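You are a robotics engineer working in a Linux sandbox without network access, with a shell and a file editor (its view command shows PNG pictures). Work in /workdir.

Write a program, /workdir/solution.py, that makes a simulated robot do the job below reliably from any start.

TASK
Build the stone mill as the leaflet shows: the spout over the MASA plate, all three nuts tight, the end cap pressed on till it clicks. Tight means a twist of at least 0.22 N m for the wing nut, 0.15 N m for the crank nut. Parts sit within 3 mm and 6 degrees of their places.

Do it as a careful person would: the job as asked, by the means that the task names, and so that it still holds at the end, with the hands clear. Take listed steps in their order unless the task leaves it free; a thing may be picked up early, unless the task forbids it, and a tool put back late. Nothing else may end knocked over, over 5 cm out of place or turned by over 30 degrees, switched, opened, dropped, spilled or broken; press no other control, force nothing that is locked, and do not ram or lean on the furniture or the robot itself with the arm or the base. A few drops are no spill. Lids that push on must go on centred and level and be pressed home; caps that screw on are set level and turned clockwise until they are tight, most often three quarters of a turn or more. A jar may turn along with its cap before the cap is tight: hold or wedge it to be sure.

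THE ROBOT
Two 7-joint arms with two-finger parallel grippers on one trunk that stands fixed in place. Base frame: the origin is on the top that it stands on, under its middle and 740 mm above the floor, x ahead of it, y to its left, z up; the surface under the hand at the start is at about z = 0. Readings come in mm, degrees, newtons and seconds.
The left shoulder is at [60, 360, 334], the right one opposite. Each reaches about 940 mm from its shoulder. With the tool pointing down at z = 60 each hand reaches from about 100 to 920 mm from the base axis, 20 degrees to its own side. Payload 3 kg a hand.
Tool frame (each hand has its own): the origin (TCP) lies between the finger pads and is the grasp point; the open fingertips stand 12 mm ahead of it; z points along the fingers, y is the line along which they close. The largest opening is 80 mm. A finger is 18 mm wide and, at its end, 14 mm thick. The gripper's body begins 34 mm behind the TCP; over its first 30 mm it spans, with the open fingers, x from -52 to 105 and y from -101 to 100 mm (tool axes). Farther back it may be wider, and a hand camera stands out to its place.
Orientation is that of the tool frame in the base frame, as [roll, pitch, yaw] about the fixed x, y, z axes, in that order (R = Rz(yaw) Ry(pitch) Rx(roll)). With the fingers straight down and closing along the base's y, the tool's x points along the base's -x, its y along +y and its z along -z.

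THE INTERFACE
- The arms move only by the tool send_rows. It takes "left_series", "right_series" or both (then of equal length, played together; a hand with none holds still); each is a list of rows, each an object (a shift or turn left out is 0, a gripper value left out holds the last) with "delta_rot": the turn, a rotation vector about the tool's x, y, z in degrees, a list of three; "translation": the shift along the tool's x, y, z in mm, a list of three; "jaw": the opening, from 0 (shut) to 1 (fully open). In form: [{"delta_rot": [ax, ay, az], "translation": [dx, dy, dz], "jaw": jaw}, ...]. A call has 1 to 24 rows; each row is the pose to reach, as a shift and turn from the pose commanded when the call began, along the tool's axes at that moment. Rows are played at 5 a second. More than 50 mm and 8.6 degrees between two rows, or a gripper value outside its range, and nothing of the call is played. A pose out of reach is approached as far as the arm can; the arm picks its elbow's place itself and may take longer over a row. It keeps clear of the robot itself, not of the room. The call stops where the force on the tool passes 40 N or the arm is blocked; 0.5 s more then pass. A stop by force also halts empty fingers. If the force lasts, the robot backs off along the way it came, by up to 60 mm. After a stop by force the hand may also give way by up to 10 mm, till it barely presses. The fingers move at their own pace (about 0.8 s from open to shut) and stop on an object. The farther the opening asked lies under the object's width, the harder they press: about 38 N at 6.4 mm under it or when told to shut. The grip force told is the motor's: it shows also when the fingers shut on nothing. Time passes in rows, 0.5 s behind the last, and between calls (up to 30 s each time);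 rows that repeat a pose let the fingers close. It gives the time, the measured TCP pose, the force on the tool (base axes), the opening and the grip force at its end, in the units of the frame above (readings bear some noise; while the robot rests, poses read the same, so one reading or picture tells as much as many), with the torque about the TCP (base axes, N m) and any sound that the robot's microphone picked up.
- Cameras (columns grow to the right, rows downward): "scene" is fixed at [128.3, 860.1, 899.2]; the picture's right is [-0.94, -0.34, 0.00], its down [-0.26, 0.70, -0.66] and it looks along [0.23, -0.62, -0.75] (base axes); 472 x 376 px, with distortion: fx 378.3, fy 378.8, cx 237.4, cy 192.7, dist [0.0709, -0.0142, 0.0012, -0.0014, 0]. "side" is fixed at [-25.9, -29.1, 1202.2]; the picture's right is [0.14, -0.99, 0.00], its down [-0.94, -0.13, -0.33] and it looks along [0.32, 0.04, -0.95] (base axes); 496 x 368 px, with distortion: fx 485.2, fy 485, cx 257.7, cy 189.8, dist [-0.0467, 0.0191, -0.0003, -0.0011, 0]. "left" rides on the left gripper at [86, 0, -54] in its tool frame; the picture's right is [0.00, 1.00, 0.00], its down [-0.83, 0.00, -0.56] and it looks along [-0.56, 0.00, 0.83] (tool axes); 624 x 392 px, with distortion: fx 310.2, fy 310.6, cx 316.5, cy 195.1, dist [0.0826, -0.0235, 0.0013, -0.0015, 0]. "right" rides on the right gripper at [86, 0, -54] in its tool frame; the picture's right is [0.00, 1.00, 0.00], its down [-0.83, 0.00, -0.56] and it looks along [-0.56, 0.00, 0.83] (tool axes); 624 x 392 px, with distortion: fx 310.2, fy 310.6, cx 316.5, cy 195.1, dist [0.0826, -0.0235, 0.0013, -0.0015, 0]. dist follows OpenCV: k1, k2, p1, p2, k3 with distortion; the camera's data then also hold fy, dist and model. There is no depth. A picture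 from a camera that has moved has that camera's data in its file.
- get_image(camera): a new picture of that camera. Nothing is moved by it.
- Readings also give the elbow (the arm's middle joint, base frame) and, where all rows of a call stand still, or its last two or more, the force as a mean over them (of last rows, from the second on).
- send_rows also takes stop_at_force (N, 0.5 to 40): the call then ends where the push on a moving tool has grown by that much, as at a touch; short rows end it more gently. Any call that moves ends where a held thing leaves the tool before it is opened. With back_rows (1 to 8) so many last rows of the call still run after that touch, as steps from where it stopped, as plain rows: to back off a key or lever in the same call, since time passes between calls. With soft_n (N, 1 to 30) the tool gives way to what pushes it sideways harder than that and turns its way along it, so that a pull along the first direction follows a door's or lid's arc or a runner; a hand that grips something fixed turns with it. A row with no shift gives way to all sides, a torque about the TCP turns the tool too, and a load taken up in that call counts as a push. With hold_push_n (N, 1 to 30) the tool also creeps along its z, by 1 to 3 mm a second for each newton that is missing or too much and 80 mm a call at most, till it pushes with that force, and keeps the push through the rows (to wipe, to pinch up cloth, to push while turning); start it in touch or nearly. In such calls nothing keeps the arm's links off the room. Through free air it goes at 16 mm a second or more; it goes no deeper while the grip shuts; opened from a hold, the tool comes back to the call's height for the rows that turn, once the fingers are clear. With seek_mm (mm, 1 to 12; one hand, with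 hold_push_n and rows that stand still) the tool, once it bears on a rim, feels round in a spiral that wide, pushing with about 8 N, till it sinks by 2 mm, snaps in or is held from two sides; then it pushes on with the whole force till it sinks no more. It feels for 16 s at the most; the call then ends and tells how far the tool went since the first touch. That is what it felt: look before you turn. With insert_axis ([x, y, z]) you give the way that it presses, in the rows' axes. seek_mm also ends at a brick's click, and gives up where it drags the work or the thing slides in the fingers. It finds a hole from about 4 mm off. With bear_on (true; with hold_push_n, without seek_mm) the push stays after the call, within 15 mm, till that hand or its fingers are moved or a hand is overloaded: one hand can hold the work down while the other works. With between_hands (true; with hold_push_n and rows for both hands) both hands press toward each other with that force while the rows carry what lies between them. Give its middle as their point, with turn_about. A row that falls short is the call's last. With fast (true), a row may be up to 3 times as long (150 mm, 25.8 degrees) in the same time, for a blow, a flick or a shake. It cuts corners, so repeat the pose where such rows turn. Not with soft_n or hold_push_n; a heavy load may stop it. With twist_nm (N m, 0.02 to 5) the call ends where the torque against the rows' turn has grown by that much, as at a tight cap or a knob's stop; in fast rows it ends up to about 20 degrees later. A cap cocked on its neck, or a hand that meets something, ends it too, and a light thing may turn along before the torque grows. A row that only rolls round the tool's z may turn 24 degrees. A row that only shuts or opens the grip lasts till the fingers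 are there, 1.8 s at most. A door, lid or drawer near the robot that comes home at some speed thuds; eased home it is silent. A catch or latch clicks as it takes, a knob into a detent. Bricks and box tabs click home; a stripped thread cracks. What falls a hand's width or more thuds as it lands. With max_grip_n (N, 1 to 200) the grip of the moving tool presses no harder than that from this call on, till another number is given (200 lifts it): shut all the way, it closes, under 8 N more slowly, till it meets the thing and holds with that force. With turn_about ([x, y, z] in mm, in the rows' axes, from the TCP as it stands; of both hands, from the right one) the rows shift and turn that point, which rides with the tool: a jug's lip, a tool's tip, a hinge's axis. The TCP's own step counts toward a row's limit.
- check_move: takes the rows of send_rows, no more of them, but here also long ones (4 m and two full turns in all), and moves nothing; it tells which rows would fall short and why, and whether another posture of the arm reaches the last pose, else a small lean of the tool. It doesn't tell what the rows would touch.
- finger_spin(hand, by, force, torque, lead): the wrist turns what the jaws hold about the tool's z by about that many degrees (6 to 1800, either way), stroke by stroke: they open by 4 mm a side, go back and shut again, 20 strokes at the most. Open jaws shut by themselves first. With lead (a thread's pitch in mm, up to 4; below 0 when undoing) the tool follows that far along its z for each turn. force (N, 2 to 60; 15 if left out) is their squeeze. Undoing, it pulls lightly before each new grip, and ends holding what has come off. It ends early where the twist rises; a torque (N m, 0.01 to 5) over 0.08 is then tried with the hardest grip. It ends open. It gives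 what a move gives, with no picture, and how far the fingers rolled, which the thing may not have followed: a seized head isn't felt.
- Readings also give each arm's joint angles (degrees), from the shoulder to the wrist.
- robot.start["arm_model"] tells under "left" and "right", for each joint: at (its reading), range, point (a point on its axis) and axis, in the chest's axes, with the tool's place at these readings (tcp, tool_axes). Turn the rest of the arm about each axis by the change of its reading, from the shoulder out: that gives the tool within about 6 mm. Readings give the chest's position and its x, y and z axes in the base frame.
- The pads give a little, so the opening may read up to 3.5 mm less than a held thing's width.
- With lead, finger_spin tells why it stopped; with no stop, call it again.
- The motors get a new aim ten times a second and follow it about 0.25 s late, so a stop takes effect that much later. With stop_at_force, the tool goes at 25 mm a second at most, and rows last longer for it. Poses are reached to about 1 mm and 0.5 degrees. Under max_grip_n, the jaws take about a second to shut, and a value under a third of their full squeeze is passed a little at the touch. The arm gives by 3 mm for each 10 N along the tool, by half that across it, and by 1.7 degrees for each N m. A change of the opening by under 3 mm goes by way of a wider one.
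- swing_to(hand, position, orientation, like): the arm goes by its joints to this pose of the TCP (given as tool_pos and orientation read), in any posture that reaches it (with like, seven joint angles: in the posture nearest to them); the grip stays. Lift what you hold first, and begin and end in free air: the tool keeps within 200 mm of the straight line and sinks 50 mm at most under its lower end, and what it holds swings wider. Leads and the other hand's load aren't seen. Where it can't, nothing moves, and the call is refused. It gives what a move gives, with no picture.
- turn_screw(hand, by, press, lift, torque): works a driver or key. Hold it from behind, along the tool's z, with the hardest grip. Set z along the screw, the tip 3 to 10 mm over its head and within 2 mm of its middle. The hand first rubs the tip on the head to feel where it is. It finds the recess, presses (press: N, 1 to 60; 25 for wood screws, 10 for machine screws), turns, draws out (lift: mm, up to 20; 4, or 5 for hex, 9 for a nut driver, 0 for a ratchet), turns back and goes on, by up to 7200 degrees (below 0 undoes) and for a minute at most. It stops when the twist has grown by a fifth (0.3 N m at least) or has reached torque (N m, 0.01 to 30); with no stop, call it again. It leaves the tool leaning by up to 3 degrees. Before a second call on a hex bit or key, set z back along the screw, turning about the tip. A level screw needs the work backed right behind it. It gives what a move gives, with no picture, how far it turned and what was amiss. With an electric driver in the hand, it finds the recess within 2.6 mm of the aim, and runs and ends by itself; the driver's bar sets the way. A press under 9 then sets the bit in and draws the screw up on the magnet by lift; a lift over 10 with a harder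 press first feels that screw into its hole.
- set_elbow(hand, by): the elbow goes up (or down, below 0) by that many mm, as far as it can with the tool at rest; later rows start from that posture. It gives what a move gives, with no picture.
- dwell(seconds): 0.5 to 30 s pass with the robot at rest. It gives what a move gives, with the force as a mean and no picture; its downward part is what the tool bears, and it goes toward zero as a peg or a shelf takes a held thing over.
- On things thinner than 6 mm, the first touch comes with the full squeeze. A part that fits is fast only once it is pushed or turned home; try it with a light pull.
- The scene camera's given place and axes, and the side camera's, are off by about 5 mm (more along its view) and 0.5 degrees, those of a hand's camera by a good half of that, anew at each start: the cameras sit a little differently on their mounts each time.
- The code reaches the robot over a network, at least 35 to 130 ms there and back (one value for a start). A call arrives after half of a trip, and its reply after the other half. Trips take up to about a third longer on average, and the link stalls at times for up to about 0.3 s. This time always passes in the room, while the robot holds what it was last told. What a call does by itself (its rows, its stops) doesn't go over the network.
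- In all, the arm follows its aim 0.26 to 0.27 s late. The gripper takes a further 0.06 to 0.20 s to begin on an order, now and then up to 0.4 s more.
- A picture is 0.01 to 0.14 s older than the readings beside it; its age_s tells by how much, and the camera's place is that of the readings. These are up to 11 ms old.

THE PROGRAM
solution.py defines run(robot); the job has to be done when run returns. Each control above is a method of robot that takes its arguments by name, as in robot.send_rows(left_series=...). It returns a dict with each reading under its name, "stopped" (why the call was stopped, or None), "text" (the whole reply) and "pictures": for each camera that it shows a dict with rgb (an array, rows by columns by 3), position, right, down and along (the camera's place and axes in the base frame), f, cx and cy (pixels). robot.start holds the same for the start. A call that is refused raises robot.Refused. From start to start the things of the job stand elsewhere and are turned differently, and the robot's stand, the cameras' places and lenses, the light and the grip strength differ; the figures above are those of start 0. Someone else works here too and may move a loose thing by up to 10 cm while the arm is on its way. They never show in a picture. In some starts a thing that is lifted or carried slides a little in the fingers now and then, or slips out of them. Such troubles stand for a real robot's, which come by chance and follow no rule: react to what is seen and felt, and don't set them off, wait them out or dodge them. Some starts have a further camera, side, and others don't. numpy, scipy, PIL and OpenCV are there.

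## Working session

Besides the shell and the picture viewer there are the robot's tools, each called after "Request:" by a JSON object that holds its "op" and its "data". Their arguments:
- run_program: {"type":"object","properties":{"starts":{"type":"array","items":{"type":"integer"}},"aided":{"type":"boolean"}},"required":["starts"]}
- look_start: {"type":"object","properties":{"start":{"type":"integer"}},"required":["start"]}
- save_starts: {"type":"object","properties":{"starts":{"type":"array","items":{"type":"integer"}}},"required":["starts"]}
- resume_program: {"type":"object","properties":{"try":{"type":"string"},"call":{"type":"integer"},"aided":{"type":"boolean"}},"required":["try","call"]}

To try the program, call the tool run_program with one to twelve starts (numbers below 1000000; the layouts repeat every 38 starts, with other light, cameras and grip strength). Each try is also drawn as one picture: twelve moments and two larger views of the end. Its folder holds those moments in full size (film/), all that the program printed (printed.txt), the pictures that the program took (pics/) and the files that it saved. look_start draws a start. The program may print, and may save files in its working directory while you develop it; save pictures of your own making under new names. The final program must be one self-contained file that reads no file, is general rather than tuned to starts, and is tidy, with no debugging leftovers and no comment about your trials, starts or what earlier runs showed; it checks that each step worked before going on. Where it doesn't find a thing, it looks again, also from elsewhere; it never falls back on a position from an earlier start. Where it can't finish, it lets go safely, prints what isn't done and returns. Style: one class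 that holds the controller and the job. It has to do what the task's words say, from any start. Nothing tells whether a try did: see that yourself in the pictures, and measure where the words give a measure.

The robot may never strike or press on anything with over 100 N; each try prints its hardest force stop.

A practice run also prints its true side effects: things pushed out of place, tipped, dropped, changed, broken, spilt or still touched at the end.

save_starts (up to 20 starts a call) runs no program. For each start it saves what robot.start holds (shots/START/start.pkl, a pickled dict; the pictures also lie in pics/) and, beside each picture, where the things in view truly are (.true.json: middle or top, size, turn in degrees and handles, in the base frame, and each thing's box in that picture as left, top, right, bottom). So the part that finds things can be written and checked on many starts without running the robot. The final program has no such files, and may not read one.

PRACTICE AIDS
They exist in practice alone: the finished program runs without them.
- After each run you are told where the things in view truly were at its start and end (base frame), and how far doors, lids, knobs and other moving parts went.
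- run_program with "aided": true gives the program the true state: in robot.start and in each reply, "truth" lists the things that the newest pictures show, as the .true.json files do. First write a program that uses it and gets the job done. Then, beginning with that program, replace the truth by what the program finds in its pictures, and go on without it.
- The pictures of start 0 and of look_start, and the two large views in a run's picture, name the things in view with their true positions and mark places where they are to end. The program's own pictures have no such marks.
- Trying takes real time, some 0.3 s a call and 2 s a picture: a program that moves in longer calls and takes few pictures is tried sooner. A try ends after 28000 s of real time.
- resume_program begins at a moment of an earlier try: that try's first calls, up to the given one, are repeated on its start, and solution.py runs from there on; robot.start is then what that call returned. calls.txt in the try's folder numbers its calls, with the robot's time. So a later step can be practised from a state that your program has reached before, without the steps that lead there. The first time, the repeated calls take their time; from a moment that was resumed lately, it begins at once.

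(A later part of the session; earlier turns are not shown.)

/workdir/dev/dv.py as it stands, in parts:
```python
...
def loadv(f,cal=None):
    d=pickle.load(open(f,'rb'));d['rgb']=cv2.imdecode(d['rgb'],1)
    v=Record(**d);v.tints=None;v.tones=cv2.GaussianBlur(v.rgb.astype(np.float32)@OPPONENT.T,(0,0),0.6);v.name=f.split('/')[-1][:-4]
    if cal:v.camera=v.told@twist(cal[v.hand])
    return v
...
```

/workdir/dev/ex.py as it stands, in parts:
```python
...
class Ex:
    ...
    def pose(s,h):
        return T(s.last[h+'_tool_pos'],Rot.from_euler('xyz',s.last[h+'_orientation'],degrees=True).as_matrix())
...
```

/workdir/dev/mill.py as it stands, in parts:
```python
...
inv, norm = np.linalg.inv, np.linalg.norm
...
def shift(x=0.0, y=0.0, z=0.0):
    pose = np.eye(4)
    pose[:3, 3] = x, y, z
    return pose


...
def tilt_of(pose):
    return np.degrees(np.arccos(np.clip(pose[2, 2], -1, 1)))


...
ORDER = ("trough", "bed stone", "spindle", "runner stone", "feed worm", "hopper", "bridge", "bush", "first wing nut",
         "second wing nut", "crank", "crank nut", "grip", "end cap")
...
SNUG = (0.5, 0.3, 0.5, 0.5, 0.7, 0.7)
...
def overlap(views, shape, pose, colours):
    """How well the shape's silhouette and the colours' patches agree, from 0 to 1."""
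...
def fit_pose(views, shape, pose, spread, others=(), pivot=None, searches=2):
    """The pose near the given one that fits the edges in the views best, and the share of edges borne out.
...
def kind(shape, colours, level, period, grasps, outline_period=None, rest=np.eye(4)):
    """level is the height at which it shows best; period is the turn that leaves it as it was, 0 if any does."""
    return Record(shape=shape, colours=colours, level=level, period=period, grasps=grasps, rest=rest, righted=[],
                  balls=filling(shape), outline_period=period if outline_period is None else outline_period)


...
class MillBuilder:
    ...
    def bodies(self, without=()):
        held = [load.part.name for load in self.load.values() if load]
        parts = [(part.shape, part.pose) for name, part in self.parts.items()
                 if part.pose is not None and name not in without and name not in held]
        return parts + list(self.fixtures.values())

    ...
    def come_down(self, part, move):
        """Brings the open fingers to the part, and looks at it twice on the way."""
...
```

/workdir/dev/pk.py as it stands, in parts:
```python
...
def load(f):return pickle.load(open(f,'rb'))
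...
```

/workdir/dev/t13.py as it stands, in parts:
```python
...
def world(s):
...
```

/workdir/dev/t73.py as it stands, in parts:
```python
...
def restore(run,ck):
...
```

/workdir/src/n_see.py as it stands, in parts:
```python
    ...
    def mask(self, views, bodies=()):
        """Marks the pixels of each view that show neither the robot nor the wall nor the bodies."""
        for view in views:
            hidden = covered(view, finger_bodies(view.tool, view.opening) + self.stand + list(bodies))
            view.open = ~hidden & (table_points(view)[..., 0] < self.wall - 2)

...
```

```bash
cd /workdir/dev; export OMP_NUM_THREADS=1 OPENBLAS_NUM_THREADS=1; cat > t76.py <<'EOF'
# support / overlap of true and false poses in come_down views
from t73 import *
import re
rng=np.random.default_rng(0);R=[]
NAMES={n.replace(' ',''):n for n in ORDER}
fs=sorted(glob.glob('/workdir/runs/03[1-4]_*/v*-come_down.pkl'))[int(sys.argv[1])::2]
worlds={}
for f in fs:
    run=f.split('/')[-2];name=NAMES[f.split('/')[-1].split('_')[1].split('-')[0]]
    if 'wing' not in name and rng.random()>0.3:continue
    v=loadv(f)
    if run not in worlds:worlds={run:restore(run,'survey')}
    b=worlds[run]
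    for k,(P,st) in v.world.items():b.parts[k].pose,b.parts[k].seated=P,st
    p=b.parts[name]
    if p.seated or tilt_of(p.pose@inv(p.kind.rest))>10:continue
    others=b.bodies([name]);b.mask([v],others);row=[]
    for k in range(2):
        a=rng.uniform(0,7);P=shift(*(k*rng.uniform(28,45)*np.array([np.cos(a),np.sin(a)])))@p.pose
        P=fit_pose([v],p.shape,P,(3,3,1,.01,.01,5),others)[0]
        row+=[fit_pose([v],p.shape,P,SNUG,others,searches=0)[1],overlap([v],p.shape,P,p.kind.colours)]
    R.append((p.sort,run,v.name,*row))
pickle.dump(R,open(f'/tmp/cd{sys.argv[1]}.pkl','wb'))
EOF
(python3 t76.py 0 & python3 t76.py 1; wait); python3 - <<'EOF'
import pickle,numpy as np
np.set_printoptions(precision=2,suppress=True,linewidth=200)
R=sum((pickle.load(open(f'/tmp/cd{k}.pkl','rb')) for k in (0,1)),[])
for s in sorted({r[0] for r in R}):
    A=np.array([r[3:] for r in R if r[0]==s]);q=lambda x,p:np.percentile(x,p)
    print(f'{s:13}',len(A),'true sup',q(A[:,0],[0,5,50]),'ov',q(A[:,1],[0,5,50]),'prod',q(A[:,0]*A[:,1],[0,5,50]),'| false sup',q(A[:,2],[50,95,100]),'ov',q(A[:,3],[50,95,100]),'prod',q(A[:,2]*A[:,3],[50,95,100]))
for r in sorted((r for r in R if r[3]*r[4]<0.16),key=lambda r:r[3]*r[4]):print(r[:3],np.array(r[3:]))
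EOF
```

```text
bed stone     19 true sup [0.71 0.71 0.79] ov [0.94 0.94 0.95] prod [0.68 0.68 0.76] | false sup [0.11 0.18 0.2 ] ov [0.53 0.7  0.77] prod [0.05 0.11 0.15]
bridge        39 true sup [0.57 0.6  0.68] ov [0.5  0.81 0.88] prod [0.33 0.51 0.61] | false sup [0.08 0.16 0.25] ov [0.12 0.58 0.79] prod [0.01 0.05 0.2 ]
bush          21 true sup [0.02 0.52 0.66] ov [0.   0.69 0.88] prod [0.   0.38 0.58] | false sup [0.04 0.15 0.17] ov [0.   0.17 0.21] prod [0.   0.03 0.03]
crank         23 true sup [0.45 0.47 0.64] ov [0.32 0.33 0.64] prod [0.15 0.18 0.44] | false sup [0.08 0.2  0.22] ov [0.04 0.42 0.56] prod [0.   0.04 0.09]
crank nut     17 true sup [0.38 0.41 0.68] ov [0.68 0.81 0.89] prod [0.34 0.35 0.58] | false sup [0.03 0.06 0.08] ov [0.   0.1  0.15] prod [0. 0. 0.]
end cap       21 true sup [0.59 0.67 0.84] ov [0.37 0.51 0.65] prod [0.25 0.38 0.56] | false sup [0.03 0.06 0.3 ] ov [0.   0.04 0.06] prod [0. 0. 0.]
feed worm     24 true sup [0.27 0.38 0.63] ov [0.4  0.46 0.53] prod [0.14 0.17 0.33] | false sup [0.04 0.19 0.2 ] ov [0.   0.12 0.17] prod [0.   0.02 0.02]
grip          13 true sup [0.43 0.47 0.53] ov [0.45 0.53 0.73] prod [0.23 0.27 0.4 ] | false sup [0.02 0.08 0.09] ov [0.04 0.47 0.51] prod [0.   0.01 0.01]
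hopper        19 true sup [0.42 0.42 0.55] ov [0.54 0.56 0.78] prod [0.24 0.24 0.43] | false sup [0.05 0.09 0.09] ov [0.34 0.51 0.51] prod [0.02 0.04 0.04]
runner stone  17 true sup [0.57 0.58 0.69] ov [0.82 0.82 0.87] prod [0.47 0.48 0.6 ] | false sup [0.1  0.14 0.16] ov [0.48 0.57 0.57] prod [0.05 0.07 0.09]
spindle       43 true sup [0.06 0.44 0.65] ov [0.   0.73 0.84] prod [0.   0.35 0.54] | false sup [0.34 0.57 0.59] ov [0.02 0.79 0.83] prod [0.   0.41 0.47]
trough        14 true sup [0.57 0.58 0.7 ] ov [0.7  0.72 0.91] prod [0.44 0.45 0.62] | false sup [0.04 0.18 0.22] ov [0.57 0.65 0.66] prod [0.02 0.12 0.14]
wing nut      189 true sup [0.01 0.47 0.63] ov [0.   0.25 0.51] prod [0.   0.1  0.32] | false sup [0.02 0.12 0.27] ov [0.   0.07 0.25] prod [0.   0.01 0.06]
('bush', '031_start95', 'v317_bush-come_down') [0.02 0.   0.03 0.  ]
('spindle', '032_start73', 'v203_spindle-come_down') [0.06 0.   0.01 0.  ]
('wing nut', '034_start53', 'v431_secondwingnut-come_down') [0.02 0.   0.02 0.  ]
('wing nut', '034_start63', 'v389_secondwingnut-come_down') [0.01 0.   0.04 0.  ]
('wing nut', '034_start54', 'v431_firstwingnut-come_down') [0.09 0.21 0.02 0.  ]
('wing nut', '034_start59', 'v521_secondwingnut-come_down') [0.12 0.2  0.02 0.  ]
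('wing nut', '034_start62', 'v463_secondwingnut-come_down') [0.53 0.07 0.04 0.  ]
('spindle', '034_start60', 'v083_spindle-come_down') [0.16 0.32 0.55 0.  ]
('wing nut', '034_start59', 'v482_secondwingnut-come_down') [0.46 0.14 0.04 0.  ]
('wing nut', '033_start45', 'v448_secondwingnut-come_down') [0.24 0.29 0.01 0.  ]
('wing nut', '034_start59', 'v460_secondwingnut-come_down') [0.49 0.15 0.01 0.  ]
('wing nut', '032_start73', 'v469_secondwingnut-come_down') [0.42 0.21 0.06 0.  ]
('wing nut', '033_start45', 'v435_secondwingnut-come_down') [0.42 0.25 0.02 0.  ]
('wing nut', '033_start39', 'v392_firstwingnut-come_down') [0.41 0.25 0.07 0.06]
('wing nut', '034_start59', 'v545_secondwingnut-come_down') [0.55 0.19 0.05 0.  ]
('wing nut', '032_start65', 'v395_firstwingnut-come_down') [0.47 0.26 0.03 0.  ]
('wing nut', '034_start61', 'v105_firstwingnut-come_down') [0.47 0.26 0.04 0.  ]
('feed worm', '033_start44', 'v241_feedworm-come_down') [0.27 0.52 0.14 0.11]
('wing nut', '033_start40', 'v387_firstwingnut-come_down') [0.5  0.29 0.06 0.04]
('crank', '034_start61', 'v482_crank-come_down') [0.46 0.32 0.16 0.01]
('wing nut', '033_start45', 'v433_secondwingnut-come_down') [0.48 0.31 0.05 0.  ]
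('wing nut', '032_start73', 'v467_secondwingnut-come_down') [0.5  0.31 0.02 0.  ]
('feed worm', '032_start48', 'v234_feedworm-come_down') [0.39 0.4  0.09 0.17]
```

```bash
cd /workdir; ls; wc -l src/*.py; grep -n "def confirm" -A45 src/q_work.py
```

```text
dev
pics
runs
shots
solution.py
src
start0
v
   146 src/a_geom.py
    61 src/b_parts.py
   160 src/c_arm.py
   285 src/d_vision.py
   198 src/e_find.py
   143 src/f_kinds.py
   358 src/m_motion.py
   287 src/n_see.py
   213 src/o_plan.py
    42 src/p_steps.py
   528 src/q_work.py
  2421 total
45:    def confirm(self, part, views, spread, least=0.1):
46-        """Fits the part's pose to the views; the last of them has to bear it out."""
47-        before, part.trail = part.pose, [apply(part.pose, part.shape.middle)]
48-        self.refit(part, views, spread)
49-        score = self.score(part, views[-1:])
50-        self.note("confirm", untwist(inv(before) @ part.pose), score)
51-        if score < least and part.seated:
52-            part.pose = before
53-        elif score < least:
54-            part.pose = None
55-            raise Trouble(f"the {part.name} is not where it was")
56-
57-    def come_down(self, part, move):
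58-        """Brings the open fingers to the part, and looks at it twice on the way."""
59-        hand, grasp = move.hand, move.grasp
60-        part.tried = [(hand, part.pose @ grasp.pose), (hand, move.pose @ grasp.pose)]
61-        self.set_jaws(hand, grasp.opening)
62-        self.travel(hand, move.pick_joints)
63-        rise, views = self.pick_rise(part), [self.look(hand)]
64-        self.confirm(part, views, ON_TABLE)
65-        goal = part.pose @ grasp.pose
66-        self.glide(hand, (raised(goal, rise), 5), (raised(goal, 7), 5), stop_at_force=6)
67-        self.confirm(part, views + [self.look(hand)], NEAR_TABLE, 0.06)
68-        self.glide(hand, (part.pose @ grasp.pose, 2), stop_at_force=5)
69-
70-    def take_hold(self, part, move):
71-        hand, grasp = move.hand, move.grasp
72-        self.come_down(part, move)
73-        self.set_jaws(hand, 0)
74-        if abs(self.opening(hand) - grasp.width) > 2.5 + grasp.width / 15:
75-            self.set_jaws(hand, grasp.opening)
76-            raise Trouble(f"the fingers missed the {part.name}")
77-        part.pose = shift(*grasp.offset * self.tool(hand)[:3, 1]) @ part.pose
78-
79-    def rake(self, part):
80-        move = self.plan_rake(part)
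81-        if np.isinf(move.cost):
82-            raise Trouble(f"no hand can get behind the {part.name}")
83-        way = move.pose @ inv(part.pose)
84-        self.come_down(part, move)
85-        self.glide(move.hand, (way @ self.commanded(move.hand), 4), stop_at_force=12)
86-        part.pose = shift(*-4 * unit(way[:3, 3])) @ way @ part.pose
87-        self.glide(move.hand, (shift(*-3 * unit(way[:3, 3])) @ self.tool(move.hand), 3))
88-        self.release(move.hand, move.grasp.opening, self.pick_rise(part))
89-        self.confirm(part, [self.look(move.hand)], ON_TABLE)
90-
```

```bash
cd /workdir; cat src/e_find.py
```

```text
# ---------------------------------------------------------------- colours, and finding things by them

GREY, RED, BRASS, HANDLE, BOARD = (-0.21, 0.34), (0.55, 0.26), (0.05, -0.5), (0.14, -0.17), (0.11, 0.14)
GLARE = (-0.24, 0.15)
CELL = 2.0
ON_TABLE = (3, 3, 0.01, 0.01, 0.01, 5)
NEAR_TABLE = (1.5, 1.5, 1.2, 0.01, 0.01, 2)
SNUG = (0.5, 0.3, 0.5, 0.5, 0.7, 0.7)


def tints_of(view):
    """Each pixel's redness, blueness and lightness, as logarithms, compared with the table top."""
    if view.tints is None:
        red, green, blue = cv2.split(np.log(cv2.GaussianBlur(view.rgb.astype(np.float32), (0, 0), 0.7) + 4))
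        tints = np.dstack([red - green, blue - green, green])
        table = np.array([0.27, -0.45, 5.0], np.float32)
        for tolerance in (0.2, 0.1, 0.06):
            wooden = tints[(np.abs(tints[..., :2] - table[:2]) < tolerance).all(2)]
            if len(wooden) > 3000:
                table = np.median(wooden, 0)
        view.tints = tints - table
    return view.tints


def share_of(tints, colours):
    """How much of one of the colours there is in each tint, from 0 (bare table) to 1."""
    shares = []
    for a, b in colours:
        along = (tints[..., 0] * a + tints[..., 1] * b) / (a * a + b * b)
        beside = (tints[..., 0] * b - tints[..., 1] * a) / (a * a + b * b) / np.maximum(along, 0.7)
        share = np.clip(1.5 * along - 0.25, 0, 1) * np.exp(-(beside / 0.55) ** 4)
        shares.append(np.clip(tints[..., 2] / 0.12 - 1, 0, 1) * (tints[..., 0] < -0.08) if (a, b) == GLARE else share)
    return np.max(shares, 0)


def bare_table(view):
    tints = tints_of(view)
    return (np.abs(tints[..., 0] - 0.01) < 0.065) & (np.abs(tints[..., 1] + 0.02) < 0.13) & (tints[..., 2] > -0.8)


def covered(view, bodies, margin=2):
    """The pixels behind the bodies, holes and all."""
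    mask = np.zeros(view.rgb.shape[:2], np.uint8)
    for shape, pose in bodies:
        for piece in (p for p in shape.lofts if not p.hole):
            rings = [apply(inv(view.camera) @ pose, outline(piece, section, 8)[0]) for section in piece.sections]
            for points in map(np.vstack, zip(rings, rings[1:])):
                points = np.linspace(points, points.mean(0), 4)[:3].reshape(-1, 3)
                if (points[:, 2] > 10).any():
                    cv2.fillConvexPoly(mask, cv2.convexHull(project(view, points[points[:, 2] > 10]).astype(np.int32)), 1)
    return cv2.dilate(mask, np.ones((2 * margin + 1,) * 2, np.uint8)) > 0


def table_grid(xs, ys, cell=CELL):
    return np.stack(np.meshgrid(np.arange(*xs, cell), np.arange(*ys, cell), [0.0], indexing="ij"), -1)[:, :, 0]


def level_map(views, images, grid, height):
    """The mean of the views' images, laid onto a level plane, and how well each cell was seen."""
    total, weights = 0, 1e-6
    for view, image in zip(views, images):
        local = apply(inv(view.camera), grid + (0, 0, height))
        pixels = project(view, local)
        weight = in_picture(view, pixels) * (local[..., 2] > 30) * sample(view.open.astype(np.float32), pixels)
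        weight = weight * (abs(view.camera[2, 3] - height) / norm(local, axis=-1)) ** 6
        total, weights = total + weight * sample(image.astype(np.float32), pixels), weights + weight
    return (total / weights).astype(np.float32), weights


def footprint(shape, rest):
    """A filter for level maps that answers to the shape's outline from above, as it rests on the table."""
    corners = apply(rest, list(product(*zip(shape.low, shape.high))))
    half = CELL * np.ceil(norm(corners[:, :2], axis=1).max() / CELL + 5)
    grid = table_grid((-half, half + 1), (-half, half + 1))
    inside = np.any([distance(shape, apply(inv(rest), grid + (0, 0, z))) < 0.5
                     for z in np.arange(1, corners[:, 2].max(), 4)], 0)
    away = ndimage.distance_transform_edt(~inside)
    around = (away > 1) & (away < 5)
    return (inside / inside.sum() - around / around.sum()).astype(np.float32)


def likely_places(evidence, grid, shape, rest, period, count, allowed=True):
    """The poses at which the shape's footprint matches a level map best."""
    kernel = footprint(shape, rest)
    middle = (len(kernel) - 1) / 2
    yaws = np.arange(0, max(period, 1), np.clip(300 / middle, 4, 20))
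    best, best_yaw = np.full(evidence.shape, -1, np.float32), np.zeros(evidence.shape, np.float32)
    for yaw in yaws:
        turned = cv2.warpAffine(kernel, cv2.getRotationMatrix2D((middle, middle), yaw, 1), kernel.shape)
        answer = cv2.filter2D(evidence, -1, turned, borderType=cv2.BORDER_CONSTANT)
        best_yaw[answer > best] = yaw
        best = np.maximum(best, answer)
    peaks = np.argwhere((best == ndimage.maximum_filter(best, 9)) & (best > 0.1) & allowed)
    peaks = peaks[np.argsort(-best[tuple(peaks.T)])[:count]]
    return [shift(*grid[i, j]) @ turn(z=best_yaw[i, j]) @ rest for i, j in peaks]


def overlap(views, shape, pose, colours):
    """How well the shape's silhouette and the colours' patches agree, from 0 to 1."""
    both, either = 0.0, 1e-6
    for view in views:
        corners = apply(inv(view.camera) @ pose, list(product(*zip(shape.low, shape.high))))
        spots = np.clip(project(view, corners), 0, view.rgb.shape[1::-1])
        low, high = spots.min(0) - 5, spots.max(0) + 5
        pixels = np.stack(np.meshgrid(*np.linspace(low, high, 36).T), -1).reshape(-1, 2)
        usable = in_picture(view, pixels) & (sample(view.open.astype(np.float32), pixels[None])[0] > 0.5)
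        if usable.sum() < 100:
            continue
        inside = np.zeros(len(pixels), bool)
        inside[usable] = ~unhidden(on_level(view, pixels[usable], -1), view.camera[:3, 3], [(shape, pose)])
        near = usable & ndimage.binary_dilation(inside.reshape(36, 36), iterations=5).ravel()
        if near.any():
            shares = share_of(sample(tints_of(view), pixels[near][None])[0], colours)
            both, either = both + np.minimum(shares, inside[near]).sum(), either + np.maximum(shares, inside[near]).sum()
    return both / (either + 20)


def fit_pose(views, shape, pose, spread, others=(), pivot=None, searches=2):
    """The pose near the given one that fits the edges in the views best, and the share of edges borne out.

    spread tells how far it may shift and turn along the axes of the pivot, a level frame if left out.
    """
    frame, spread = shift(*pose[:3, 3]) if pivot is None else pivot, np.array(spread, float)
    before, after, values = np.array([inv(view.camera) @ frame for view in views]), inv(frame) @ pose, np.zeros(6)
    for stage in range(searches + 1):
        sights = [(view, *seen_edges(view, shape, ahead @ twist(values) @ after, finger_bodies(view.tool, view.opening) + list(others)))
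                  for view, ahead in zip(views, before)]
        shown = [k for k, sight in enumerate(sights) if len(sight[1]) > 5]
        if not shown:
            return pose, 0.0
        sights = [sights[k] for k in shown]
        if stage < searches:
            values = values + search_edges(sights, lambda six: before[shown] @ twist(values + six) @ after, spread / 2 ** stage)
    values, support = fit_edges(sights, lambda six: before[shown] @ twist(six) @ after, spread, (2.5, 1.5), values)
    return frame @ twist(values) @ after, np.average(support, weights=[sight[3].sum() for sight in sights])


def pad_edges(opening):
    """Points, tangents and weights of the outline of both dark finger pads, in the tool's frame."""
    corners = [(9, 0, 9.1), (9, 9, 9.1), (9, 9, -6), (9, 8, -6), (-9, 8, -6), (-9, 0, -6), (-9, 0, 1)]
    lines = [line(*ends, 0.7) for k, ends in enumerate(zip(corners, corners[1:])) if k != 2]
    points, tangents = (np.vstack([part[1:-1] for part in parts]) for parts in zip(*lines))
    points[:, 1] += opening / 2
    mirror = np.array([1, -1, 1])
    return np.vstack([points, points * mirror]), np.vstack([tangents, tangents * -mirror]), np.ones(2 * len(points))


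def pad_view(views):
    """One camera's views merged into a view in which only its own fingers stay sharp."""
    merged = Record(**vars(views[0]))
    merged.tones = np.mean([view.tones for view in views], 0)
    return merged


def rough_mount(view):
    """The camera's shift on its mount, to a millimetre, from where the dark pads lie in its picture."""
    points, tangents, _ = pad_edges(view.opening)
    shifts = np.array(list(product(np.arange(-8, 8.1, 0.5), np.arange(-8, 8.1, 0.5), range(-12, 13))))
    local, normals = apply(inv(MOUNT), points), edge_pixels(view, points, tangents, inv(MOUNT))[1]
    light, contrasts = np.log(view.tones[..., 0] + 10), []
    for some in np.array_split(shifts, 10):
        pixels = project(view, local - some[:, None])
        contrasts.append(np.clip(sample(light, pixels + 2 * normals) - sample(light, pixels - 2 * normals), -0.5, 0.5).mean(1))
    return shift(*shifts[np.abs(np.concatenate(contrasts)).argmax()])


def not_bare(views, points):
    """Which points have no bare table behind them in any of the views, and whether two views saw them."""
    solid_there, seen = np.ones(points.shape[:-1], bool), np.zeros(points.shape[:-1], int)
    for view in views:
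        local = apply(inv(view.camera), points)
        pixels = project(view, local)
        inside = in_picture(view, pixels) & (local[..., 2] > 30)
        solid_there &= ~(inside & (sample(view.bare, pixels) > 0.5))
        seen += inside & (sample(view.open.astype(np.float32), pixels) > 0.5)
    return solid_there, seen > 1


def large_patches(views, grid):
    """The cells in or by patches that are too large for a small part, and in which no view shows the table top."""
    for view in views:
        view.bare = cv2.erode((bare_table(view) & view.open).astype(np.float32), np.ones((3, 3)))
    hidden = not_bare(views, grid + (0, 0, 4))[0].astype(np.uint8)
    large = cv2.morphologyEx(hidden, cv2.MORPH_OPEN, cv2.getStructuringElement(cv2.MORPH_ELLIPSE, (23, 23)))
    return cv2.dilate(large, np.ones((5, 5), np.uint8)) > 0


def best_views(views, point, count):
    """The views that show the point, nearest first."""
    showing = []
    for view in views:
        local = apply(inv(view.camera), [point])
        pixel = project(view, local)
        if local[0, 2] > 30 and in_picture(view, pixel, 8)[0] and view.open[int(pixel[0, 1]), int(pixel[0, 0])]:
            showing.append((norm(local), view))
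    return [view for _, view in sorted(showing, key=lambda pair: pair[0])[:count]]
```

```bash
cd /workdir; cat src/n_see.py
```

```text
    # ------------------------------------------------------------ finding the mill and its parts

    def look_from_above(self, hands, point, height, elevations=(90, 78, 66), screens=()):
        """A list with a clear view of the point, as near to the height and the first elevation as an arm gets; or an empty one."""
        ways = np.array(list(product((1, 1.3), elevations, range(0, 360, 30))))
        poses = np.array([viewpoint(point, far * height / np.sin(np.radians(steep)), steep, bearing) for far, steep, bearing in ways])
        spots = np.array([(0, 0, 3), (15, 0, 3), (-15, 0, 3), (0, 15, 3), (0, -15, 3)], float) + point
        screens = self.stand + list(screens or self.fixtures.values())
        clear = np.array([unhidden(spots, (pose @ MOUNT)[:3, 3], screens).mean() for pose in poses])
        hand = self.reach(hands, poses, 3 * ways[:, 0] + np.abs(elevations[0] - ways[:, 1]) / 12 + 20 * (1 - clear))
        return [self.look(hand)] if hand else []

    def sweep(self, xs, ys, height):
        """Views of the table from above these places, which are counted from the base."""
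        spots = [self.base[:3, 3] + (x, y, 0) for k, y in enumerate(ys) for x in xs[::1 if k % 2 else -1]]
        divide = np.clip(50, min(spot[1] for spot in spots) + 1, max(spot[1] for spot in spots) - 1)
        return [view for spot in spots for view in self.look_from_above([self.HANDS[int(spot[1] < divide)]], spot, height)]

    def mask(self, views, bodies=()):
        """Marks the pixels of each view that show neither the robot nor the wall nor the bodies."""
        for view in views:
            hidden = covered(view, finger_bodies(view.tool, view.opening) + self.stand + list(bodies))
            view.open = ~hidden & (table_points(view)[..., 0] < self.wall - 2)

    def survey(self):
        """Finds the base, the room round it and all the parts."""
        views = []
        with self.avoiding(UNSEEN, np.eye(4)):
            self.park("right")
            for hand, spot in (("left", (350, 300, 0)), ("right", (350, -50, 0)), ("left", (400, 550, 0)), ("right", (400, -300, 0))):
                if self.base is None:
                    views += self.look_from_above([hand], spot, 520)
                    self.base = self.find_base(views)
            if self.base is None:
                raise Trouble("the mill's base is nowhere to be seen")
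            views += self.sweep((-170, 130), (460, 230, 0, -230, -460), 440)
        self.study(views)
        for _ in range(3):
            views += [view for part in self.unproven() for view in self.inspect(part)]
            self.find_parts(self.missing(), views)
        for part in self.missing():
            with suppress(Trouble):
                self.search(part)
        self.map_clutter(views)

    def study(self, views):
        found = self.find_base(views)
        self.base = self.base if found is None else found
        self.calibrate(views)
        self.wall = 1000.0
        self.mask(views)
        self.base = max((self.base, self.base @ turn(z=180)), key=lambda pose: self.plate_contrast(views, pose))
        self.fixtures["base"] = (BASE, self.base)
        self.find_room(views)
        self.find_parts(self.missing(), views)
        self.map_clutter(views)

    def unproven(self):
        return sorted((part for part in self.parts.values() if part.pose is not None and not part.proven),
                      key=lambda part: -part.pose[1, 3])

    def inspect(self, part):
        """Looks at the part from close by, and forgets its place if it isn't there."""
        middle, others = apply(part.pose, part.shape.middle), self.bodies([part.name])
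        height = 190 + 0.3 * norm(part.shape.high - part.shape.low)
        views = self.look_from_above(self.HANDS, middle, height, (74, 86, 62, 50), others)
        for elevations in ((46, 58), (64, 38), (34, 52)) if views and part.strayed and KINDS[part.sort].tipped else ():
            views += self.look_from_above(self.HANDS, middle, height - 60, elevations, others)
            if self.find_attitude(part, views):
                break
        if views:
            self.refit(part, views, anew=True)
        part.proven = not views or self.score(part, views) > (0.13 if part.kind.righted else 0.19)
        if not part.proven:
            part.mistaken.append(middle)
            part.pose = None
        return views

    def find_attitude(self, part, views):
        """Finds from close views which way up a part lies that may have fallen; tells if that is beyond doubt."""
        upright, others, fits = KINDS[part.sort], self.bodies([part.name]), []
        place = shift(*apply(part.pose, part.shape.middle)[:2])
        self.mask(views, others)
        for sort in [upright] + upright.tipped:
            rest, spread = resting(part.shape, sort.rest), (4, 4, 1.5 if sort.righted else 0.01, 0.01, 0.01, 12)
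            pose, support = max((fit_pose(views, part.shape, place @ turn(z=yaw) @ rest, spread, others, place)
                                 for yaw in range(0, sort.outline_period or 1, 30)), key=lambda fit: fit[1])
            fits.append((support * overlap(views, part.shape, pose, sort.colours) * (0.9 if sort.righted else 1), sort, pose))
        self.note("attitude", [(round(fit[0], 2), round(tilt_of(fit[2]))) for fit in fits])
        (best, part.kind, part.pose), (second, _, _) = sorted(fits, key=lambda fit: -fit[0])[:2]
        return best > 1.3 * second

    def refit(self, part, views, spread=ON_TABLE, anew=False):
        """Fits a part on the table to the views; anew also tries its other turns."""
        self.mask(views, self.bodies([part.name]))
        seeds = [part.pose]
        if anew and part.sort == "spindle":
            middle = shift(*apply(part.pose, part.shape.middle))
            seeds = [middle @ turn(z=angle) @ inv(middle) @ part.pose @ shift(z=z) for angle in SIDES for z in (-12, 0, 12)]
        elif anew and part.kind.period and not part.kind.outline_period:
            seeds = [part.pose @ turn(z=angle) for angle in range(0, 180, 15)]
        others = self.bodies([part.name])
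        part.pose = max((fit_pose(views, part.shape, seed, spread, others) for seed in seeds), key=lambda fit: fit[1])[0]

    def score(self, part, views):
        """How well the edges and the colours in the views bear out the part's pose, from 0 to 1."""
        support = fit_pose(views, part.shape, part.pose, SNUG, self.bodies([part.name]), searches=0)[1]
        return support * overlap(views, part.shape, part.pose, part.kind.colours)

    def search(self, part):
        """Looks for a part that isn't where it was: where it was last seen or held, in the mill, then all over the table."""
        places = part.trail + [self.base[:3, 3] + (x, y, 0) for y in (0, 230, 460, -230, -460) for x in (-170, 130)]
        part.pose, part.mistaken, part.strayed, part.on_mill, views = None, [], True, False, []
        for count, place in enumerate(np.array(places) * (1, 1, 0)):
            if count == len(part.trail) and self.find_in_mill(part):
                return
            with self.avoiding(solid(lathe([(0, 200), (85, 200)])), shift(*place)):
                views += self.look_from_above(self.HANDS, place, 330, screens=self.bodies())
            for _ in range(2):
                self.find_parts([part], views, place)
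                if part.pose is not None:
                    views += self.inspect(part)
                if part.pose is not None:
                    return
        raise Trouble(f"the {part.name} is nowhere to be seen")

    def find_in_mill(self, part):
        """Looks whether a part that was lost over its seat has slid down its way; tells if so."""
        part.kind = KINDS[part.sort]
        seats = self.step_for(part).poses
        if not part.trail or norm((part.trail[-1] - apply(seats[0], part.shape.middle))[:2]) > 25:
            return False
        seats = [raised(seat, -part.kind.short) for seat in seats[::len(seats) // 12 or 1]]
        self.look_at_seat(part, seats if part.kind.period else seats[:1], 1.1, 0.35)
        if part.sort in NUT_HOME or part.sort == "end cap":
            part.seated, part.on_mill = False, part.pose is not None
        return part.pose is not None

    def look_at_seat(self, part, seats, trust, least):
        """Finds from the side whether the part is in one of the seats, stuck above it, or not there at all."""
        part.pose, middle = None, apply(seats[0], part.shape.middle)
        with self.avoiding(solid(lathe([(z, part_span(part.shape) / 2) for z in (100, 260)])), shift(*middle[:2])):
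            views = self.look_from_above(self.HANDS, middle + (0, 0, 30), 190, (46, 58, 70))
        views, others = [self.localise(view) for view in views], self.bodies()
        fits = [(*fit_pose(views, part.shape, raised(seat, height), (1.5, 1.5, 3 if height else 1.2, 1.5, 1.5, 5), others), seat, height)
                for seat in seats for height in range(0, 140, 7)]
        pose, support, seat, height = max(fits, key=lambda fit: fit[1] * (1 if fit[3] else trust))
        miss = untwist(inv(seat) @ pose)
        self.note("from the side", untwist(inv(self.base) @ pose), miss, support, np.array([fit[1] for fit in fits]))
        part.pose = pose if support > least else None
        part.seated = part.pose is not None and norm(miss[:3]) < 3 and norm(miss[3:5]) < 4
        part.on_mill = part.pose is not None and not part.seated

    def missing(self):
        return [part for part in self.parts.values() if part.pose is None]

    def find_base(self, views):
        self.mask(views)
        grid = table_grid((150, 620), (-500, 800))
        evidence = level_map(views, [share_of(tints_of(view), (BOARD, RED)) for view in views], grid, 18)[0]
        fits = []
        for pose in likely_places(evidence, grid, BASE, np.eye(4), 180, 5):
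            pose = shift(*pose[:3, 3]) @ turn(z=wrap(yaw_of(pose), 180))
            fits += [fit_pose([view], BASE, pose, ON_TABLE) for view in best_views(views, pose[:3, 3], 2)]
        pose, support = max(fits, key=lambda fit: fit[1], default=(None, 0))
        return pose if support > 0.3 else None

    def calibrate(self, views):
        """Finds how each camera really sits on its hand, from the finger pads and from the base."""
        merged = [pad_view([view for view in views if view.hand == hand]) for hand in self.HANDS]
        pads = [(view, points, tangents, 4 * weights) for view in merged
                for points, tangents, weights in [pad_edges(view.opening)]]
        self.mount = {view.hand: rough_mount(view) for view in merged}
        for _ in range(2):
            for view in views:
                view.camera = view.told @ self.mount[view.hand]
            sights = [(view, *seen_edges(view, BASE, inv(view.camera) @ self.base, finger_bodies(view.tool, view.opening)))
                      for view in views]
            sights = [sight for sight in sights if len(sight[1]) > 150]

            def trial(values):
                mounts = {hand: self.mount[hand] @ twist(six) for hand, six in zip(self.HANDS, values[3:].reshape(2, 6))}
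                return mounts, self.base @ shift(*values[:2]) @ turn(z=values[2])

            def seen_as(values):
                mounts, base = trial(values)
                return ([inv(sight[0].told @ mounts[sight[0].hand]) @ base for sight in sights]
                        + [inv(MOUNT @ mounts[hand]) for hand in self.HANDS])

            spread = [3, 3, 3] + [2, 2, 2, 0.5, 0.5, 0.5] * 2
            self.mount, self.base = trial(fit_edges(sights + pads, seen_as, spread, (4, 2.5, 1.5))[0])
        for view in views:
            view.camera = view.told @ self.mount[view.hand]

    def plate_contrast(self, views, pose):
        """How much yellower the middle of the base's front is than its ends, if the base has this pose."""
        contrasts = [0.0]
        spots = apply(pose, [[(-85, y + k, z) for k in range(-24, 25, 6) for z in (5, 9, 13)] for y in (0, -75, 75)])
        for view in views:
            pixels, eye = pixels_of(view, spots), apply(inv(pose), view.camera[:3, 3])
            if eye[0] < -110 and in_picture(view, pixels).all() and sample(view.open.astype(np.float32), pixels).min() > 0.5:
                tints = sample(tints_of(view), pixels).mean(1)
                contrasts.append((tints[1:] - tints[0])[:, :2].sum(1).min())
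        return max(contrasts)

    def find_room(self, views):
        """Finds the wall and the leaflet."""
        grid = table_grid((self.base[0, 3] + 60, 950), (self.base[1, 3] - 600, self.base[1, 3] + 600))
        for view in views:
            view.bare = cv2.erode((bare_table(view) & view.open).astype(np.float32), np.ones((3, 3)))
        taken = not_bare(views, grid)[0]
        self.wall = np.percentile(np.where(taken, 0, grid[..., 0]).max(0), 70) + 3
        taken = np.where(grid[..., 0] < self.wall - 4, taken, 0.5).astype(np.float32)
        for pose in likely_places(taken, grid, LEAFLET, turn(z=-16), 33, 1):
            self.fixtures["leaflet"] = (LEAFLET, fit_pose(best_views(views, pose[:3, 3], 6), LEAFLET, pose, ON_TABLE)[0])

    def candidates(self, sort, views, grid, allowed):
        """Poses on the table at which the views may show this kind of part, with their scores."""
        evidence = level_map(views, [share_of(tints_of(view), sort.colours) for view in views], grid, sort.level)[0]
        poses = likely_places(evidence, grid, sort.shape, sort.rest, sort.outline_period, 10, allowed)
        if sort.shape is SPINDLE or sort.shape is CRANK:
            poses += [shift(*middle) @ turn(z=180) @ shift(*-middle) @ pose
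                      for pose in poses[:3] for middle in [apply(pose, sort.shape.middle)]]
        rough = [(pose, best_views(views, apply(pose, sort.shape.middle), 4)) for pose in poses]
        rough = sorted(((overlap(near, sort.shape, pose, sort.colours), pose, near) for pose, near in rough),
                       key=lambda entry: -entry[0])
        found = []
        for agreement, pose, near in rough[:5]:
            if agreement > 0.5 * rough[0][0]:
                pose, support = fit_pose(near, sort.shape, pose, ON_TABLE, searches=1)
                found.append(Record(kind=sort, pose=pose, score=support * overlap(near, sort.shape, pose, sort.colours)))
        return found

    def find_parts(self, parts, views, around=None):
        """Gives the parts the poses that suit the views best, the large ones first; it searches around a point if given."""
        if around is None:
            grid = table_grid((-60, self.wall), self.base[1, 3] + np.array([-700, 700]))
        else:
            grid = table_grid(around[0] + np.array([-240, 240]), around[1] + np.array([-240, 240]))
        for large in (True, False):
            wanted = [part for part in parts if (norm(part.shape.high - part.shape.low) > 100) == large]
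            self.mask(views, self.bodies())
            allowed = large or ~large_patches(views, grid)
            sorts = [KINDS[name] for name in dict.fromkeys(part.sort for part in wanted)]
            sorts += [way for sort in sorts for way in sort.tipped if around is not None]
            found = [entry for sort in sorts for entry in self.candidates(sort, views, grid, allowed)]
            for entry in sorted(found, key=lambda entry: -entry.score):
                part = next((part for part in wanted if part.shape is entry.kind.shape and part.pose is None), None)
                if part and entry.score > 0.12 and not self.taken(part, entry.pose):
                    part.pose, part.kind = entry.pose, entry.kind

    def taken(self, part, pose):
        """Whether the part would share its place with a known one, or lie where it was not found before."""
        middle = apply(pose, part.shape.middle)
        for other in self.parts.values():
            if other.pose is not None and other is not part and not other.seated:
                for a, here, b, there in ((part, pose, other, other.pose), (other, other.pose, part, pose)):
                    spot = apply(inv(there) @ here, a.shape.middle)
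                    if norm((spot - b.shape.middle)[:2] / (b.shape.high - b.shape.low)[:2]) < 0.5 and b.sort != "spindle":
                        return True
        return any(norm(middle - place) < 12 for place in part.mistaken)

    def map_clutter(self, views, cell=6.0):
        """Maps whatever else stands on the table, from where it hides the table top."""
        grid = table_grid((-60, self.wall - 8), self.base[1, 3] + np.array([-800, 800]), cell)
        self.mask(views)
        for view in views:
            known = covered(view, self.bodies() + self.stand, 5)
            bare = (bare_table(view) & view.open) | known
            view.bare = cv2.erode(cv2.medianBlur(bare.astype(np.float32), 3), np.ones((5, 5)))
        table = np.zeros(grid.shape[:2], np.uint8)
        spots = np.argwhere(ndimage.binary_opening(~not_bare(views, grid)[0], iterations=4))
        cv2.fillConvexPoly(table, cv2.convexHull(spots[:, ::-1].astype(np.int32)), 1)
        filled = np.zeros(table.shape + (36,), bool)
        for k in range(int(110 / cell)):
            filled[..., k] = np.all(not_bare(views, grid + (0, 0, k * cell)), 0)
        filled &= ndimage.binary_erosion(table, iterations=4)[..., None]
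        filled &= ndimage.binary_dilation(filled[..., 1:4].all(2), iterations=6)[..., None]
        filled = np.maximum.accumulate(filled[..., ::-1], 2)[..., ::-1]
        distances = np.minimum(ndimage.distance_transform_edt(~filled) * cell - cell / 2, 100) if filled.any() else filled + 100.0
        self.clutter = Record(corner=grid[0, 0], cell=cell, distances=distances)

    def new_part(self, name):
        sort = name if name in KINDS else name.split(" ", 1)[1]
        return Record(name=name, sort=sort, kind=KINDS[sort], shape=KINDS[sort].shape, pose=None, seated=False, on_mill=False,
                      proven=False, strayed=False, relays=0, done=False, mistaken=[], trail=[], tried=[], shunned=[])
```

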